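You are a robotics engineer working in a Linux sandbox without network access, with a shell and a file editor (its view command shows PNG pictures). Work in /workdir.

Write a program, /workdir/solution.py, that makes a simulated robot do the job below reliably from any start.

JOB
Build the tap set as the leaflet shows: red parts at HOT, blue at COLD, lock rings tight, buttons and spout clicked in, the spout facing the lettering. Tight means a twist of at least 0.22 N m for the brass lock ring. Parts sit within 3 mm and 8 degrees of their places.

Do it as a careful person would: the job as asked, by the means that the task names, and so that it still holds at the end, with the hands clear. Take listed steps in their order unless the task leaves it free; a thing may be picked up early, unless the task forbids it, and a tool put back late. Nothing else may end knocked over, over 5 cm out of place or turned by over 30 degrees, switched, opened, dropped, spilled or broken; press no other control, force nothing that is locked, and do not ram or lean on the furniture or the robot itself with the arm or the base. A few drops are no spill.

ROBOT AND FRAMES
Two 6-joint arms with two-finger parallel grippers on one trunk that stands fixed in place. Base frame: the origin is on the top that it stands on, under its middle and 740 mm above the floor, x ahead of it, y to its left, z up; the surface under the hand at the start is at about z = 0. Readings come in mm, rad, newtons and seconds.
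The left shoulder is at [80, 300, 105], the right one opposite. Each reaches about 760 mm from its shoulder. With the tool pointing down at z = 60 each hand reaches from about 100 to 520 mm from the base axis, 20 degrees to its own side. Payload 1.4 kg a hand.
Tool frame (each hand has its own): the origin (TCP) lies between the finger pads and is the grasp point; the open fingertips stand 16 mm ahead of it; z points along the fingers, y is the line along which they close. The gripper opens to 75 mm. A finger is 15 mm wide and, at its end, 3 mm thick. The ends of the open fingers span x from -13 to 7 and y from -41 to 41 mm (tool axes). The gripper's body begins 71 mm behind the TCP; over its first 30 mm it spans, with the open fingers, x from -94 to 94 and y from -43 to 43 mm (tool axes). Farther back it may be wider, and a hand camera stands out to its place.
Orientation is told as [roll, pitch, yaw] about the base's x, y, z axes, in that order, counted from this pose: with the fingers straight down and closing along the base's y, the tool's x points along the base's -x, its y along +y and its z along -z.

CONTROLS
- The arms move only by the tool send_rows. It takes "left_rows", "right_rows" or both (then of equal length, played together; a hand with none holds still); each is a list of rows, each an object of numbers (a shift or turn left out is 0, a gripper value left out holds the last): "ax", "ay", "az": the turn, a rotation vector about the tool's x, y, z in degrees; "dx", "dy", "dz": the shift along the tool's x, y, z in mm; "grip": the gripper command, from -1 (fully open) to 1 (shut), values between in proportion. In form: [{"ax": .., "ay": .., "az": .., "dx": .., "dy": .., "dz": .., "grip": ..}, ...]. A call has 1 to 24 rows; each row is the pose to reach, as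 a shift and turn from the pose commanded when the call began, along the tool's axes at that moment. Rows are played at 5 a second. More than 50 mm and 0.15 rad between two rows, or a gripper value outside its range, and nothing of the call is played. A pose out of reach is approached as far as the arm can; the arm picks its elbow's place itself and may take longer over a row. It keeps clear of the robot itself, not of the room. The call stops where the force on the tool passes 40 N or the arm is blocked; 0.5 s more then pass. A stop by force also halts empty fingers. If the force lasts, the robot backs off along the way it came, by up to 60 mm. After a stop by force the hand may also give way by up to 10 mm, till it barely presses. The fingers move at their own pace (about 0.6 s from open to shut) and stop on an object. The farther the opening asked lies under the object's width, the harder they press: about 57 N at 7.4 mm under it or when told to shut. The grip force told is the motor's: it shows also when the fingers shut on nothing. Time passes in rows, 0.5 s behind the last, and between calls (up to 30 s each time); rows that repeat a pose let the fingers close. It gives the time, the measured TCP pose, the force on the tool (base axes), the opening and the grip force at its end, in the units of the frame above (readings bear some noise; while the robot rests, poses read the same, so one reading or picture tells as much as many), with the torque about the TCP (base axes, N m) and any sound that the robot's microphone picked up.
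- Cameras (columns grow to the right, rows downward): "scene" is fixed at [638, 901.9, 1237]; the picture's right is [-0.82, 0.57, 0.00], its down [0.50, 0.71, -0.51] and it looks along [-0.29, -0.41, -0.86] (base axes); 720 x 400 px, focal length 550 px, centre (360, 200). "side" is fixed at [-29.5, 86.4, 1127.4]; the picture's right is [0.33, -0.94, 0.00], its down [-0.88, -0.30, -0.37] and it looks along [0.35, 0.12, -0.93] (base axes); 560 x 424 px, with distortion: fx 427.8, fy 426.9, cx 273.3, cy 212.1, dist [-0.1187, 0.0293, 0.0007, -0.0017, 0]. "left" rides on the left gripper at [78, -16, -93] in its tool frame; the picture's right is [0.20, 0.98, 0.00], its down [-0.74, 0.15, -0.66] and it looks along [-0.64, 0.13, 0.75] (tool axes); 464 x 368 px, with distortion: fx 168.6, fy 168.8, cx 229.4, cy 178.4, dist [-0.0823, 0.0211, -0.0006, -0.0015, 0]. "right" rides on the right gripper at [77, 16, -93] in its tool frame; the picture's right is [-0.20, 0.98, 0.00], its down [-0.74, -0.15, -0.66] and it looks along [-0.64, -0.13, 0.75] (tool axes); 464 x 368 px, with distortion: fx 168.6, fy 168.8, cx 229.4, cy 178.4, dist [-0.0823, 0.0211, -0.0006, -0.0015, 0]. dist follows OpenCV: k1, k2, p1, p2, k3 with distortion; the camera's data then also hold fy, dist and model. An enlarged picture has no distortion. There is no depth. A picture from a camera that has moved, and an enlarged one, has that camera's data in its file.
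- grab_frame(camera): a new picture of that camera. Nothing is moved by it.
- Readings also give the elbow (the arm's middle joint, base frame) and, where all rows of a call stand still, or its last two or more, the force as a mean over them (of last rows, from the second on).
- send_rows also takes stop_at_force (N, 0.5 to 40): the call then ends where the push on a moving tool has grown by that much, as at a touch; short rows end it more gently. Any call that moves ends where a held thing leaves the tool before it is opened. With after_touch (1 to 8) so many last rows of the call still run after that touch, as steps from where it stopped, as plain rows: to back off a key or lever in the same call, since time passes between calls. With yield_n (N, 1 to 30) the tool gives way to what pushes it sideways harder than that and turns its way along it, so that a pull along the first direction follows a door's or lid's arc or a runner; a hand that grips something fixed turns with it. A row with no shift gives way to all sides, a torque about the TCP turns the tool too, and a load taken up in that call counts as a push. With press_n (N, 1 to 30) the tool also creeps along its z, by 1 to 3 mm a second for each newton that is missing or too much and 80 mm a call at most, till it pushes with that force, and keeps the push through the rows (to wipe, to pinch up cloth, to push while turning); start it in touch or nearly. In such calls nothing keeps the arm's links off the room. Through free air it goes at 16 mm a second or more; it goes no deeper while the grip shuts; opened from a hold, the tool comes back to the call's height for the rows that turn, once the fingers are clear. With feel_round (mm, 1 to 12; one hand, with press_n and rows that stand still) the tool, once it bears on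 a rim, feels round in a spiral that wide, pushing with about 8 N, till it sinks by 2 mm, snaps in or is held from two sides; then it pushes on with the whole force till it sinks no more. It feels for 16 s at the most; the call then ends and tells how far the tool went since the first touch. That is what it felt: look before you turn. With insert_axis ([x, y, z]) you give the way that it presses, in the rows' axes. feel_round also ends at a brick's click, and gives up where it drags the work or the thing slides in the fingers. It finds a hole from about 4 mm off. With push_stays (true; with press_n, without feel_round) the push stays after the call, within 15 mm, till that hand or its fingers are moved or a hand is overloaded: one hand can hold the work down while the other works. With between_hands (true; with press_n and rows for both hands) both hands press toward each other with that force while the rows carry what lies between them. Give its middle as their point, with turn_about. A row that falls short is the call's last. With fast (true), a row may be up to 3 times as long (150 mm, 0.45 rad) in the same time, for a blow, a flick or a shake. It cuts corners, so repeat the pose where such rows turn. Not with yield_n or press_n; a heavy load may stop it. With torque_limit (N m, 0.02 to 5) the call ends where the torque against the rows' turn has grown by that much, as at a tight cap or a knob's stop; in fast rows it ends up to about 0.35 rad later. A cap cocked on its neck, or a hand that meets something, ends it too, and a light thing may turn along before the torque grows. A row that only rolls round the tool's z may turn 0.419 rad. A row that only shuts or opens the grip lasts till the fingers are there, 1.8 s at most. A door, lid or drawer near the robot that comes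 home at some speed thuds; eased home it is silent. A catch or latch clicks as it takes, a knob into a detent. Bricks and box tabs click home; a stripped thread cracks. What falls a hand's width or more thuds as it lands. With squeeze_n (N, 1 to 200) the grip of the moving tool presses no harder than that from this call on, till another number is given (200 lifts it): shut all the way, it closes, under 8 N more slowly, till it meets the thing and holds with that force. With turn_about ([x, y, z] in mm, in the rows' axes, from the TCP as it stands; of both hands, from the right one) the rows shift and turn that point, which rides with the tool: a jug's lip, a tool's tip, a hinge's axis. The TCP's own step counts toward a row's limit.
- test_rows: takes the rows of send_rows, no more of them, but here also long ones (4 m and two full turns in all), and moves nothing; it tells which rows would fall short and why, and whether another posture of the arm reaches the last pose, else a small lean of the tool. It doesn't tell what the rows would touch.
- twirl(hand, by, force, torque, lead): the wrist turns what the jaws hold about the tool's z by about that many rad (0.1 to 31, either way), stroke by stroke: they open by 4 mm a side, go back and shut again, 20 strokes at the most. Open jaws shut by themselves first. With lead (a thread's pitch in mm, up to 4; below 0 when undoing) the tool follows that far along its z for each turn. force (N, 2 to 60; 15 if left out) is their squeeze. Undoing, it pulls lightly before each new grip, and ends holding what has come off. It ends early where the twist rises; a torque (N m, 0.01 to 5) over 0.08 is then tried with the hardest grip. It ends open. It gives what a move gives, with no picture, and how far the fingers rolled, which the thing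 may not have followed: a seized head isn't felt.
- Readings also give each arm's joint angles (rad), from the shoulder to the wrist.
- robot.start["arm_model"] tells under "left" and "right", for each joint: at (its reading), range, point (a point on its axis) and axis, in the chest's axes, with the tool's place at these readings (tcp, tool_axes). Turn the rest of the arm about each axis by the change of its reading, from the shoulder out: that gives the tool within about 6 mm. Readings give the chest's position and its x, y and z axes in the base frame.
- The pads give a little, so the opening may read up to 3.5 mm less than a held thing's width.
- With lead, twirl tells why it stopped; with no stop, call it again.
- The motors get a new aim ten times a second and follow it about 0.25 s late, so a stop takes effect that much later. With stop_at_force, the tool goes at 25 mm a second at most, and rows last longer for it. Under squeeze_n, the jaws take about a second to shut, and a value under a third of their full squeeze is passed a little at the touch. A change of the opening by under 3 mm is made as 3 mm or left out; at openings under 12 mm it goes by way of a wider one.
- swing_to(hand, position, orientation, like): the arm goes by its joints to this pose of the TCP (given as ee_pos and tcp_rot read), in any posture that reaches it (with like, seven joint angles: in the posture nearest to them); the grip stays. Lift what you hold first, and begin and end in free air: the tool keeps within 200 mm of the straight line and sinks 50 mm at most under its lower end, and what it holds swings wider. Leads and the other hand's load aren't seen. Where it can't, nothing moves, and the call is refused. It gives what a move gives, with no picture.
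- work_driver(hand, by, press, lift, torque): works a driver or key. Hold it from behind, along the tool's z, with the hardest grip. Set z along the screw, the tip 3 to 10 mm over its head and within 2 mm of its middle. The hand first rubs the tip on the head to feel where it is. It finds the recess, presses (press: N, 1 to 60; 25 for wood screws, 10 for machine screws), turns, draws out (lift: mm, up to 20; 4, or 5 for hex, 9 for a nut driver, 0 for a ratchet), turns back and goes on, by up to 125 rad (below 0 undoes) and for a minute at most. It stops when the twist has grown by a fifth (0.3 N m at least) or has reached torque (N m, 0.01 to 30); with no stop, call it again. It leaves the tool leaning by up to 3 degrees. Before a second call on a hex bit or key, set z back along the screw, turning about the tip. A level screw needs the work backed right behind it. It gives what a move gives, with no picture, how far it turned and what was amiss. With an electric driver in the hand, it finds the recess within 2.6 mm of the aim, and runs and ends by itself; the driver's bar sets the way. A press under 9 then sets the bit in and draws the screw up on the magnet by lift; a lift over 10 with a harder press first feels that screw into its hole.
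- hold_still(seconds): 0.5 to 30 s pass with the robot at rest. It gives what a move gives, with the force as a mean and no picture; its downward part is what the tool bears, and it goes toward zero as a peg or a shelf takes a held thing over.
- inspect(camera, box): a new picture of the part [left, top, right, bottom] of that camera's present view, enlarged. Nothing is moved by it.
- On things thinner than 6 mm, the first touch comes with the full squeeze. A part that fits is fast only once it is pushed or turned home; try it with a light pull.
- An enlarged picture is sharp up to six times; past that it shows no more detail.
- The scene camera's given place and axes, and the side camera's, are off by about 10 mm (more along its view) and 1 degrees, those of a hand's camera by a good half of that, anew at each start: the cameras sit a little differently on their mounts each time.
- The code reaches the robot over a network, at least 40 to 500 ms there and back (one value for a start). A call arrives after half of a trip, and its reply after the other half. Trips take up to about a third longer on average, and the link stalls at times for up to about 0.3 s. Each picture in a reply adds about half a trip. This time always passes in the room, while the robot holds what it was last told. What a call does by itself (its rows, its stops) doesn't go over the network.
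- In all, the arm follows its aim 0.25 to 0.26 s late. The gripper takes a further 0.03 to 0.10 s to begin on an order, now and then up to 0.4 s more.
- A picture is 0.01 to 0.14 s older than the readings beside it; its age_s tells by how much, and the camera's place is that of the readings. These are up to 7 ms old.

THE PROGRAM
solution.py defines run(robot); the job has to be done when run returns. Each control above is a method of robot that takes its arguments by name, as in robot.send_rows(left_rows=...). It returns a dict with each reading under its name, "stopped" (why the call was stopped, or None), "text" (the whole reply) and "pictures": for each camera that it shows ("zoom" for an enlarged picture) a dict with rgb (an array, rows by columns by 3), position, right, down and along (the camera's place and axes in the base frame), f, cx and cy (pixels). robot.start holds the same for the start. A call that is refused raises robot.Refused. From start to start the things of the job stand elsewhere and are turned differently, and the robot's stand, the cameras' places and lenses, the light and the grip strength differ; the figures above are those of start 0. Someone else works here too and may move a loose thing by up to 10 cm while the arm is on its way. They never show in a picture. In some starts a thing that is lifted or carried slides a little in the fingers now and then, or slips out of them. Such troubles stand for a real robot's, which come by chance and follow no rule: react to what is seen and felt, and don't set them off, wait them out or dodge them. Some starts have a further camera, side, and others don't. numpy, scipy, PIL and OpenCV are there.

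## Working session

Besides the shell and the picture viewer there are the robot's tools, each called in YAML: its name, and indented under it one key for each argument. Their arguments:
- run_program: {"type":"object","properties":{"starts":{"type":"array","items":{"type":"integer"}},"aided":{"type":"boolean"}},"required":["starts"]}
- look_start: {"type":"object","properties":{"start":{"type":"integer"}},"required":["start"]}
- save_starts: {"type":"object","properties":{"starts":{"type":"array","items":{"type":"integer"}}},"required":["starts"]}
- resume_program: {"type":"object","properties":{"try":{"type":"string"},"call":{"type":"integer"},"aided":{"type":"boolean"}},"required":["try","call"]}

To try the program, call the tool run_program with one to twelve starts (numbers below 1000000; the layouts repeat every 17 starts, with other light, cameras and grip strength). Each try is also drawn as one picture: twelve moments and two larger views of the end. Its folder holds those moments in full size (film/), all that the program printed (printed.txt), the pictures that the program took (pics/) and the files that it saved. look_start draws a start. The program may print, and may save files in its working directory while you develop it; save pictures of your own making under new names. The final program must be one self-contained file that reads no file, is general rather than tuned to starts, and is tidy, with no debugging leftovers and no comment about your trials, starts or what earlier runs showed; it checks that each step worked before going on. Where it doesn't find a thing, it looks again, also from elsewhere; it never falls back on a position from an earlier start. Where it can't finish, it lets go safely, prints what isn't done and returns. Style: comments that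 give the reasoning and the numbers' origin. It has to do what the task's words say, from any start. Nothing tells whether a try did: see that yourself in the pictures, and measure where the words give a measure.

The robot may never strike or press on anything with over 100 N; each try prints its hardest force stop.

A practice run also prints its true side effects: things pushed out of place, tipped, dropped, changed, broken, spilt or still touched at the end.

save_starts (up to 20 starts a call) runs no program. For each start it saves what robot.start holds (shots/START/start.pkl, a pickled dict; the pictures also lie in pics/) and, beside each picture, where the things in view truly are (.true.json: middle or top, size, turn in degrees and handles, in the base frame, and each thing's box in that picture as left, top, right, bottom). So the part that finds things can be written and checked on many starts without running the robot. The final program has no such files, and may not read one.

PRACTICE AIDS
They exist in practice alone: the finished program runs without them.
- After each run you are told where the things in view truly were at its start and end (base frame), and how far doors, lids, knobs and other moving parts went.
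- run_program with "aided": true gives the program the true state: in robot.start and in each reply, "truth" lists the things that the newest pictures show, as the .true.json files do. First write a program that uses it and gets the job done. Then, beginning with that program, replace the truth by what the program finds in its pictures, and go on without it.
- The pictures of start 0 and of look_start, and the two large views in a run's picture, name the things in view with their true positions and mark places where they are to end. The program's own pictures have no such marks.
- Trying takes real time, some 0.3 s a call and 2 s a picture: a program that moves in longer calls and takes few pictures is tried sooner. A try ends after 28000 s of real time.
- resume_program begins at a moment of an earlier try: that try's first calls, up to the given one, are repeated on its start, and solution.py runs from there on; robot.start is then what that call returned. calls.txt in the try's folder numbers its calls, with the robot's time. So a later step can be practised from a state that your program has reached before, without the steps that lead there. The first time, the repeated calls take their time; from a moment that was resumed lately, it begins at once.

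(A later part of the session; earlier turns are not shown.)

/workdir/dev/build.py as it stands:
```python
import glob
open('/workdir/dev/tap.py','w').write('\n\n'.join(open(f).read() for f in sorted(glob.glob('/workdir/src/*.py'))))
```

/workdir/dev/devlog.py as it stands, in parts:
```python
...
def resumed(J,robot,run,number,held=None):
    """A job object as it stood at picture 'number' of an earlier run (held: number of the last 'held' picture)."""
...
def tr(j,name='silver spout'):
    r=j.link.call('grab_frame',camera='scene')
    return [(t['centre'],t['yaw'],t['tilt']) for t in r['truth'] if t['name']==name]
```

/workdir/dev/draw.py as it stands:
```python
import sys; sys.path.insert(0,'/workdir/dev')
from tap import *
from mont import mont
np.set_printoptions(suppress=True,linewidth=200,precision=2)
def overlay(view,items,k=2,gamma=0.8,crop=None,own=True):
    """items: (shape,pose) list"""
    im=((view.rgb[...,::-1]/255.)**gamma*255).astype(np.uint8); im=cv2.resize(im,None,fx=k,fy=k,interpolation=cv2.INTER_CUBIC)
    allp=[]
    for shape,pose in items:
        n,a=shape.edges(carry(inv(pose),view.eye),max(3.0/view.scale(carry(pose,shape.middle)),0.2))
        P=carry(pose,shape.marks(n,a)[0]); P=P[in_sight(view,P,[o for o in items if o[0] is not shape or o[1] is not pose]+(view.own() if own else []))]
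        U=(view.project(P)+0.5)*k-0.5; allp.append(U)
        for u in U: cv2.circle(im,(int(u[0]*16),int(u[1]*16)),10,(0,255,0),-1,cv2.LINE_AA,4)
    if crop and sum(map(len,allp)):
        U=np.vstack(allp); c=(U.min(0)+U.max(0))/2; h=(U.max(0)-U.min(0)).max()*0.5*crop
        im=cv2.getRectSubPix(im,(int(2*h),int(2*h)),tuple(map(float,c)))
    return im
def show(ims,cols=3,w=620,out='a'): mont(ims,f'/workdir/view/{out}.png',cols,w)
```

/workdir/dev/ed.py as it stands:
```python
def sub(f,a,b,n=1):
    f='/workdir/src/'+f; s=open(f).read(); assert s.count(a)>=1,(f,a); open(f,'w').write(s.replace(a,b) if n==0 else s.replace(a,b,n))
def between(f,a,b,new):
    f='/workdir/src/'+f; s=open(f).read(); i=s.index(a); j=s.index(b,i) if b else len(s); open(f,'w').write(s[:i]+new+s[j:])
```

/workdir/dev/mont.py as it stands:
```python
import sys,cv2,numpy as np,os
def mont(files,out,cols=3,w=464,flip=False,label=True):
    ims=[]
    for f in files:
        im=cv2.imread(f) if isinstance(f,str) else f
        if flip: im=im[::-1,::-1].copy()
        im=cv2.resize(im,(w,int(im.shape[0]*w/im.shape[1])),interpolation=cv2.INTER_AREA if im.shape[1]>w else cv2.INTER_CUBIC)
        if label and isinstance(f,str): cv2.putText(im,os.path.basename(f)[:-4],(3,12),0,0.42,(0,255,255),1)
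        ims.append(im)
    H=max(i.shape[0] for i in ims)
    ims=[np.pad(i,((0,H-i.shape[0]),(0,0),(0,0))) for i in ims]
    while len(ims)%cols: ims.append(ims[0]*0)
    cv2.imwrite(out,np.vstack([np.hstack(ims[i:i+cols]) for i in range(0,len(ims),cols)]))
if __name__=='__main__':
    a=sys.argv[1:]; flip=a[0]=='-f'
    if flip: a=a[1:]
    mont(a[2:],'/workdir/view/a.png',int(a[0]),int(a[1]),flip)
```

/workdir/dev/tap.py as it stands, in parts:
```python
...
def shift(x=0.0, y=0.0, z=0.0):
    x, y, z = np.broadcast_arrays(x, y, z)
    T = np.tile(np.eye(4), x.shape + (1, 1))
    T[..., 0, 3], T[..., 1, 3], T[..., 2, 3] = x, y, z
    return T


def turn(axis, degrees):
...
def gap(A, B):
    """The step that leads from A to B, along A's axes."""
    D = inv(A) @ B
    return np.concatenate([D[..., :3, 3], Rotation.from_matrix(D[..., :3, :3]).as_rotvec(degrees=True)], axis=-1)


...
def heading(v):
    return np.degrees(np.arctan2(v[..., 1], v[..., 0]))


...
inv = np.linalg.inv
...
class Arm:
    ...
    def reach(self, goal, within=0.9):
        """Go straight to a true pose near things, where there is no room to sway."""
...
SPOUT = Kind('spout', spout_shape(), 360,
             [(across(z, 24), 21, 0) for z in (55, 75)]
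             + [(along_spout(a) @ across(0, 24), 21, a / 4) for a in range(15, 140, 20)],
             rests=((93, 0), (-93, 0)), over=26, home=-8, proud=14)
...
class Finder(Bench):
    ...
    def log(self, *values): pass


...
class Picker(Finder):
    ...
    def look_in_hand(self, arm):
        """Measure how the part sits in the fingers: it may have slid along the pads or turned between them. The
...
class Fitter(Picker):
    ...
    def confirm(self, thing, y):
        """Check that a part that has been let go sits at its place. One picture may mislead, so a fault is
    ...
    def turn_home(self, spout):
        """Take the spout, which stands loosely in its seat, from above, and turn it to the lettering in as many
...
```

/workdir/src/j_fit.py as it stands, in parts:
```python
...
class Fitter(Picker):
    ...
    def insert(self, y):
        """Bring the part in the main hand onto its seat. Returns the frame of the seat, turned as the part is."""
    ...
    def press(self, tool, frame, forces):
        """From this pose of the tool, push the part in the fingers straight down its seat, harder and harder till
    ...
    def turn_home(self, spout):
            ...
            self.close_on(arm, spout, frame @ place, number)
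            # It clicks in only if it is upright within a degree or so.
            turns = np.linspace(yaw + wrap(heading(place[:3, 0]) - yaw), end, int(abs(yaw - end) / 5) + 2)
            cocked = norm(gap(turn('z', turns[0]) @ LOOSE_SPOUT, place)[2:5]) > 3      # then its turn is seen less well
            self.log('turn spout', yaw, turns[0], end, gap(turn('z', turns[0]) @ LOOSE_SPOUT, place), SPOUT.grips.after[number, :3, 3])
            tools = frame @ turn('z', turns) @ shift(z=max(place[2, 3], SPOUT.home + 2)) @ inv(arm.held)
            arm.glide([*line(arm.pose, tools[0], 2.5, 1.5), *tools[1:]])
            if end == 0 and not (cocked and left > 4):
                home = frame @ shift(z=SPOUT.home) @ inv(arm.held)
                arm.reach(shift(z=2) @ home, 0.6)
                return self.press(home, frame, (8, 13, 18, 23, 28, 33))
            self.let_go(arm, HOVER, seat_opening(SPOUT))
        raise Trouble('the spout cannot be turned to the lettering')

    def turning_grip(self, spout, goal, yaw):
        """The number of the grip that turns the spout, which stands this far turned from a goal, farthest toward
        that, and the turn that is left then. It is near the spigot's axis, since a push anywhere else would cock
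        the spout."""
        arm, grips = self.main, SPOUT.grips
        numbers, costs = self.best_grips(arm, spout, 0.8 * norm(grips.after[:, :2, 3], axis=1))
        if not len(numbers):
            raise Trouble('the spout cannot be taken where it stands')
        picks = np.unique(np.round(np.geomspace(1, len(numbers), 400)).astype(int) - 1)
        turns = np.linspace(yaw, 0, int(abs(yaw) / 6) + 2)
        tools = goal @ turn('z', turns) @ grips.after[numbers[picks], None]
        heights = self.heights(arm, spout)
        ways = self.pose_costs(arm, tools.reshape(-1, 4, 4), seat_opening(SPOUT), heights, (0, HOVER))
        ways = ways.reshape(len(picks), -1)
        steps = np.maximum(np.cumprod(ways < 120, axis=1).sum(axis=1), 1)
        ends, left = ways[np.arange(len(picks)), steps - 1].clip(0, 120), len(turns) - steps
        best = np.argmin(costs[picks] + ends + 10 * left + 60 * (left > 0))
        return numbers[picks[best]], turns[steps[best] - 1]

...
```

View /workdir/view/a.png

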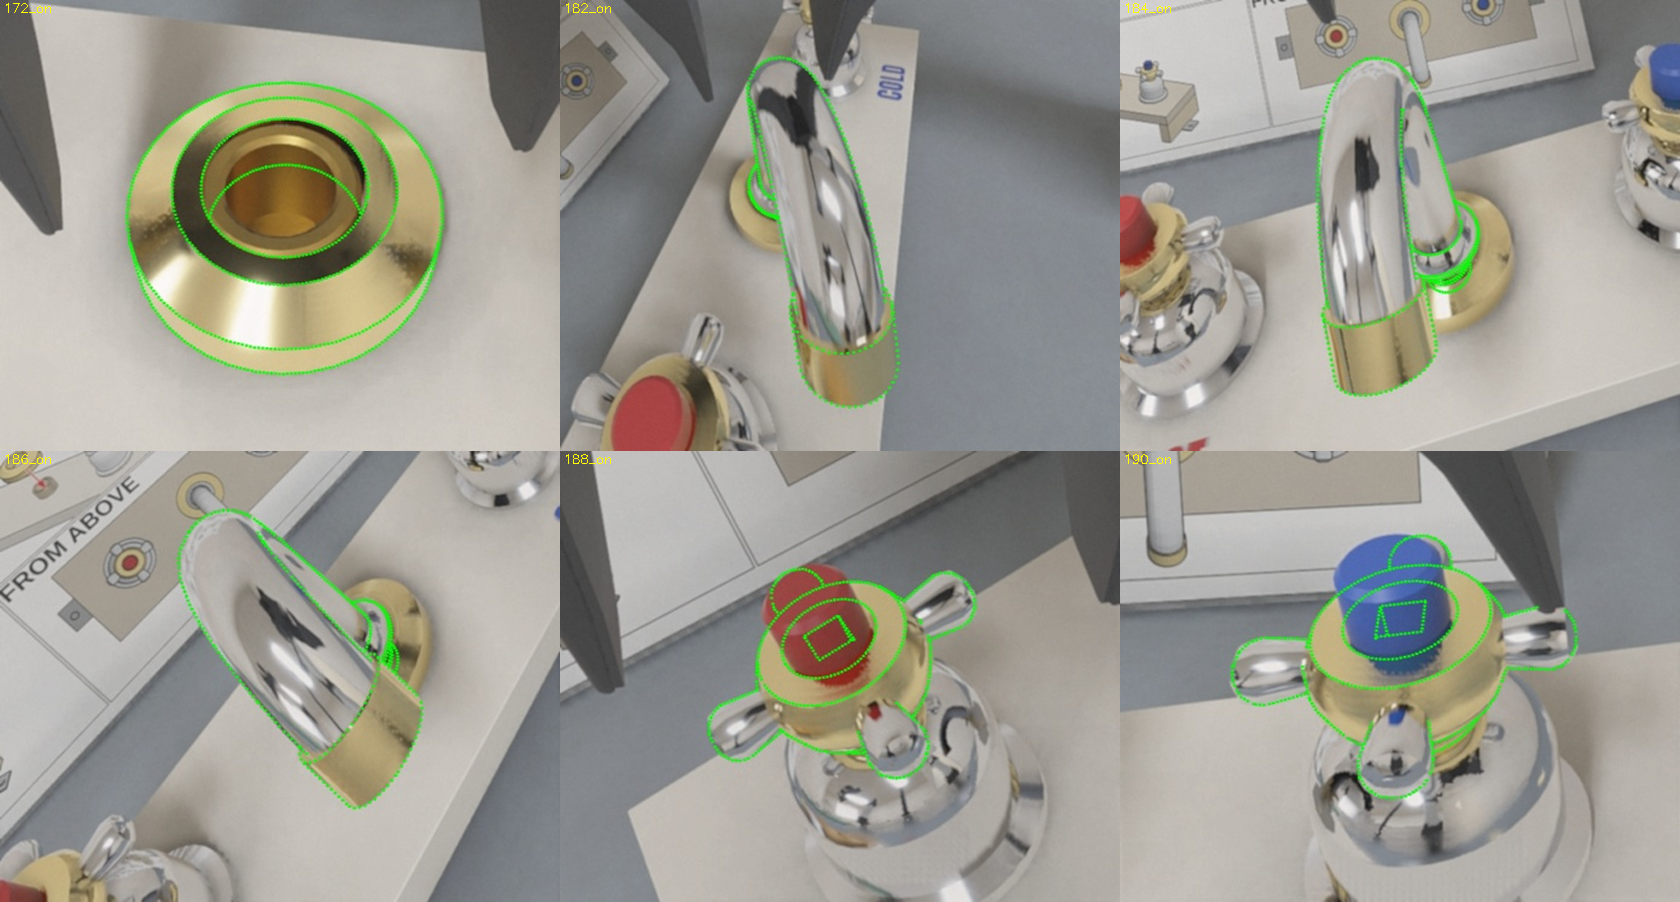

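```bash
cd /workdir; cat > /tmp/e4.py <<'E'
import sys; sys.path.insert(0,'/workdir/dev')
from ed import *
sub('j_fit.py',"""                home = frame @ shift(z=SPOUT.home) @ inv(arm.held)
                arm.reach(shift(z=2) @ home, 0.6)
                return self.press(home, frame, (8, 13, 18, 23, 28, 33))
""","""                return self.press(self.aim_spout(frame), frame, (8, 13, 18, 23, 28, 33))
""")
sub('j_fit.py',"""    def turning_grip(self""","""    def aim_spout(self, frame):
        \"\"\"Hold the spout upright and toward the lettering just over its home, and return the tool's pose for that.
        Its round tube may have turned in the fingers, and 4 degrees would put its middle 3 mm aside.\"\"\"
        arm = self.main
        for _ in range(3):
            held, home = arm.held, frame @ shift(z=SPOUT.home) @ inv(arm.held)
            arm.reach(shift(z=2) @ home, 0.6)
            self.look_in_hand(arm)
            slip = gap(held, arm.held)[5]      # the seat holds it in all other ways
            self.log('slip', slip, heading((inv(frame) @ arm.pose @ arm.held)[:3, 0]), [t['yaw'] for t in self.link.readings.get('truth') or [] if 'silver spout' in t['name']])
            arm.held = held @ turn('z', slip)
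            if abs(slip) < 2:
                break
        return home

    def turning_grip(self""")
E
python3 /tmp/e4.py; python3 dev/build.py; grep -E " 17[5-8][0-9]\." runs/072_start3023/calls.txt | head -12; awk '/STEP blue button/{f=1} f' runs/072_start3041/log.txt | grep -v " try \| seed " | cut -c1-260 | head -48
```

```text
998 1751.2 s send_rows
999 1752.7 s send_rows
1000 1754.1 s send_rows
1001 1755.3 s send_rows
1002 1756.6 s send_rows
1003 1758.8 s send_rows
1004 1761.0 s send_rows
1005 1761.5 s test_rows
1006 1761.7 s test_rows
1007 1765.9 s send_rows
1008 1766.3 s inspect
1009 1766.8 s inspect
1257 STEP blue button -100.00
1257 room [287.8  195.43 110.69] 10 [302.08 209.31 117.35]
1257 costs 345.09 354.46 inf
1257 grip right blue button [ 161.16 -238.79    6.36] lean 29.45 opening 26
1275 spare 1.52
1275 REFUSED route 15 right hand would fall short: row 15 (row 15: the arm would meet the robot's body; short by 12.0 mm and 0.0 rad; no clear posture reaches the last pose from here; it does with the tool turned by [-0.244, 0.052, -0.087] rad about the base a
1275 costs 425.09 433.04 inf
1275 grip right blue button [ 161.16 -238.79    6.36] lean 29.45 opening 26
1290 spare 1.52
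1290 REFUSED route 16 right hand would fall short: row 16 (row 16: the arm would meet the robot's body; short by 9.0 mm and 0.0 rad; no clear posture reaches the last pose from here; it does with the tool turned by [-0.244, 0.052, -0.087] rad about the base ax
1290 costs 499.95 458.73 inf
1290 grip right blue button [ 161.16 -238.79    6.36] lean 21.95 opening 26
1306 spare 3.68
1311 #133 seen blue button 0.74 [-2.38 -0.45  2.15 -0.06 -0.19  1.55]
1316 >> send_rows {'right hand out of reach, approached as far as the arm can': "row 5 (row 5: the arm would meet the robot's body; short by 7.0 mm and 0.0 rad)"}
1317 >> send_rows {'right hand out of reach, approached as far as the arm can': "row 1 (row 1: the arm would meet the robot's body; short by 8.0 mm and 0.017 rad)"}
1319 >> send_rows {'right hand out of reach, approached as far as the arm can': "row 1 (row 1: the arm would meet the robot's body; short by 10.0 mm and 0.017 rad)"}
1321 >> send_rows {'right hand out of reach, approached as far as the arm can': "row 1 (row 1: the arm would meet the robot's body; short by 10.0 mm and 0.017 rad)"}
1322 TROUBLE the right arm cannot get there
1325 >> send_rows {'right hand out of reach, approached as far as the arm can': "row 1 (row 1: the arm would meet the robot's body; short by 3.0 mm and 0.0 rad)"}
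1329 MEM 341 now 262 ['search', 'go_to_look', 'travel', 'route', 'plan_route', 'allows']
1337 #134 scan right [  78. -161.  272.] cpu 182
1337 FOUND blue button [ 160.37 -239.8     6.28]
1337 STEP blue button -100.00
1337 room [287.8  195.43 110.69] 10 [302.08 209.31 117.35]
1337 costs 532.78 363.63 inf
1337 move to [286.8  113.77   0.  ] 0.00
1337 grip left blue button [ 160.37 -239.8     6.28] lean 45.07 opening 26
1354 spare 4.27
1366 #137 seen blue button 0.75 [-1.85  1.13  0.84 -0.27  0.21  2.48]
1374 >> send_rows {'left hand out of reach, approached as far as the arm can': "row 5 (row 5: the arm would meet the robot's body; short by 3.0 mm and 0.0 rad)"}
1375 TROUBLE the left arm cannot get there
1393 #138 scan right [  99. -184.  296.] cpu 199
1393 FOUND blue button [ 158.4  -238.87    6.32]
1393 STEP blue button -100.00
1393 room [287.8  195.43 110.69] 10 [302.08 209.31 117.35]
1393 costs 473.33 425.14 inf
1393 grip right blue button [ 158.4  -238.87    6.32] lean 14.84 opening 26
1410 spare 5.53
1418 #141 seen blue button 0.73 [ 0.54 -0.91  1.87 -0.06 -0.13  0.49]
1425 in [-0.61  0.35 -0.56  0.02 -0.05 -0.11]
1428 #142 held blue button 0.73 [-0.39  0.83 -0.31 -0.2   0.46  0.81] [ 1.6   0.   20.34]
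1438 #143 held blue button 0.76 [-0.01 -0.18  0.38 -0.39 -0.13  0.31] [ 1.85  0.08 20.02]
1438 #144 seat seat 0.63 [ 0.3  -0.19  0.71  0.25 -0.    0.02]
1449 low [-0.74  0.32 60.38  0.29 -0.09 -0.12] [0. 0.]
1450 press 6 [-0.6 -1.3  2.9] [-1.04  1.86 59.63  0.68  0.01 -0.02]
1452 >> send_rows {'heard': 'snap'}
1452 press 10 [-1.4  1.3  5.9] [-1.69  1.8  58.41  0.99  0.33 -0.26]
```

save_starts:
  starts: [3023]

```text
shots/3023: start.pkl, pics/000_scene.true.json, pics/000_right.true.json, pics/000_left.true.json, pics/000_side.true.json
```

```bash
cd /workdir; cat > solution.py <<'E'
import sys; sys.path.insert(0,'/workdir/dev')
from devlog import *
import tap
class J(Dev,Fitter): pass
@guarded
def run(robot):
    j=resumed(J,robot,'072_start3023',182)
    s=[t for t in j.things if t.kind is SPOUT][0]
    j.turn_home(s); j.confirm(s,0.0)
    print(tr(j))
E
```

```text
(no output)
```

resume_program:
  try: "072_start3023"
  call: 1004
  aided: true

```text
start 3023: the program ran to its end; ended at 1811 s after 31 calls; force stops 0; side effects: none; picture: runs/074_start3023/film.png
truly, at the start (base frame, mm): red valve middle [395.0, 135.0, 38.0], turned 14.0 degrees; silver bell cover middle [147.0, -241.0, 19.0], turned -5.0 degrees; gold cross handle middle [372.0, -517.0, 11.0], turned -38.0 degrees; blue valve middle [227.0, 195.0, 38.0], turned 139.0 degrees; silver bell cover middle [476.0, -424.0, 19.0], turned 40.0 degrees; gold cross handle middle [176.0, -457.0, 11.0], turned 90.0 degrees; gold spout collar middle [464.0, 167.0, 7.0], turned -94.0 degrees; brass lock ring middle [208.0, 269.0, 8.0], turned -139.0 degrees; red button middle [153.0, -20.0, 6.0], turned -17.0 degrees; brass lock ring middle [371.0, 217.0, 8.0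], turned 81.0 degrees; blue button middle [223.0, -181.0, 6.0], turned -76.0 degrees; silver spout middle [425.0, 47.0, 18.0], turned -49.0 degrees; valve block middle [313.0, 75.0, 13.0], turned -83.0 degrees; tap set leaflet middle [594.0, -107.0, 133.0], turned -95.0 degrees
truly, at the end (base frame, mm): red valve middle [339.0, -100.0, 86.0], turned 0.0 degrees; silver bell cover middle [339.0, -100.0, 75.0], turned 170.0 degrees; gold cross handle middle [339.0, -300.0, 105.0], turned 0.0 degrees; blue valve middle [339.0, -300.0, 86.0], turned 0.0 degrees; silver bell cover middle [339.0, -300.0, 75.0], turned 57.0 degrees; gold cross handle middle [339.0, -100.0, 105.0], turned 180.0 degrees; gold spout collar middle [339.0, -201.0, 63.0], turned 170.0 degrees; brass lock ring middle [339.0, -100.0, 69.0], turned -102.0 degrees; red button middle [339.0, -100.0, 122.0], turned -51.0 degrees; brass lock ring middle [339.0, -300.0, 69.0], turned -165.0 degrees; blue button middle [339.0, -300.0, 122.0], turned -147.0 degrees; silver spout middle [298.0, -200.0, 115.0], turned -90.0 degrees; tap set leaflet middle [594.0, -107.0, 133.0], turned -95.0 degrees; valve block middle [313.0, 76.0, 13.0], turned -82.0 degrees
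CRASH
```

```bash
cd /workdir; grep -v MEM runs/074_start3023/log.txt | cut -c1-200; python3 dev/mont.py 3 560 $(ls runs/074_start3023/*.jpg | tail -6)
```

```text
1763 grip right spout [ 319.99 -164.66  112.6 ] lean 11.10 opening 37
1766 spare 172.75
1771 #1 seat seat 0.72 [ 0.06  0.45  0.17 -0.06  0.08  0.15]
1771 #2 on spout 0.69 [ 0.78  0.2   1.29 -0.37 -1.14  0.07]
1781 in [-0.49 -0.74 -0.12  0.15 -0.01  0.07]
1782 turn spout -59.64 -59.72 0.00 [ 0.78  0.2   1.29 -0.38 -1.14 -0.  ] [-0.39  0.   77.97]
1793 #3 held spout 0.67 [ 4.58  0.71  0.34  0.92 -4.59 -4.3 ] [ 5.7   0.71 77.74]
1793 slip -4.30 -4.27 [-94.]
1801 #4 held spout 0.67 [ 4.56  1.1   0.24  1.04 -4.58  0.04] [ 5.67  0.76 77.85]
1801 slip 0.04 -0.00 [-90.]
1805 press 8 [-1.1  0.2  7.5] [-2.42 -0.67 -7.61 -0.19  0.52  0.02]
1806 >> send_rows {'heard': 'snap'}
1806 press 13 [-1.3 -1.2 10.9] [-2.24 -0.75 -8.42 -0.24  0.46  0.19]
1809 >> send_rows {'heard': 'pop'}
Traceback (most recent call last):
  File "/workdir/dev/devlog.py", line 56, in g
    try: f(robot)
         ~^^^^^^^
  File "solution.py", line 9, in run
    j.turn_home(s); j.confirm(s,0.0)
    ~~~~~~~~~~~^^^
  File "/workdir/dev/tap.py", line 2502, in turn_home
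    return self.press(self.aim_spout(frame), frame, (8, 13, 18, 23, 28, 33))
           ~~~~~~~~~~^^^^^^^^^^^^^^^^^^^^^^^^^^^^^^^^^^^^^^^^^^^^^^^^^^^^^^^
  File "/workdir/dev/tap.py", line 2417, in press
    raise Trouble('it has not clicked in')
tap.Trouble: it has not clicked in
```

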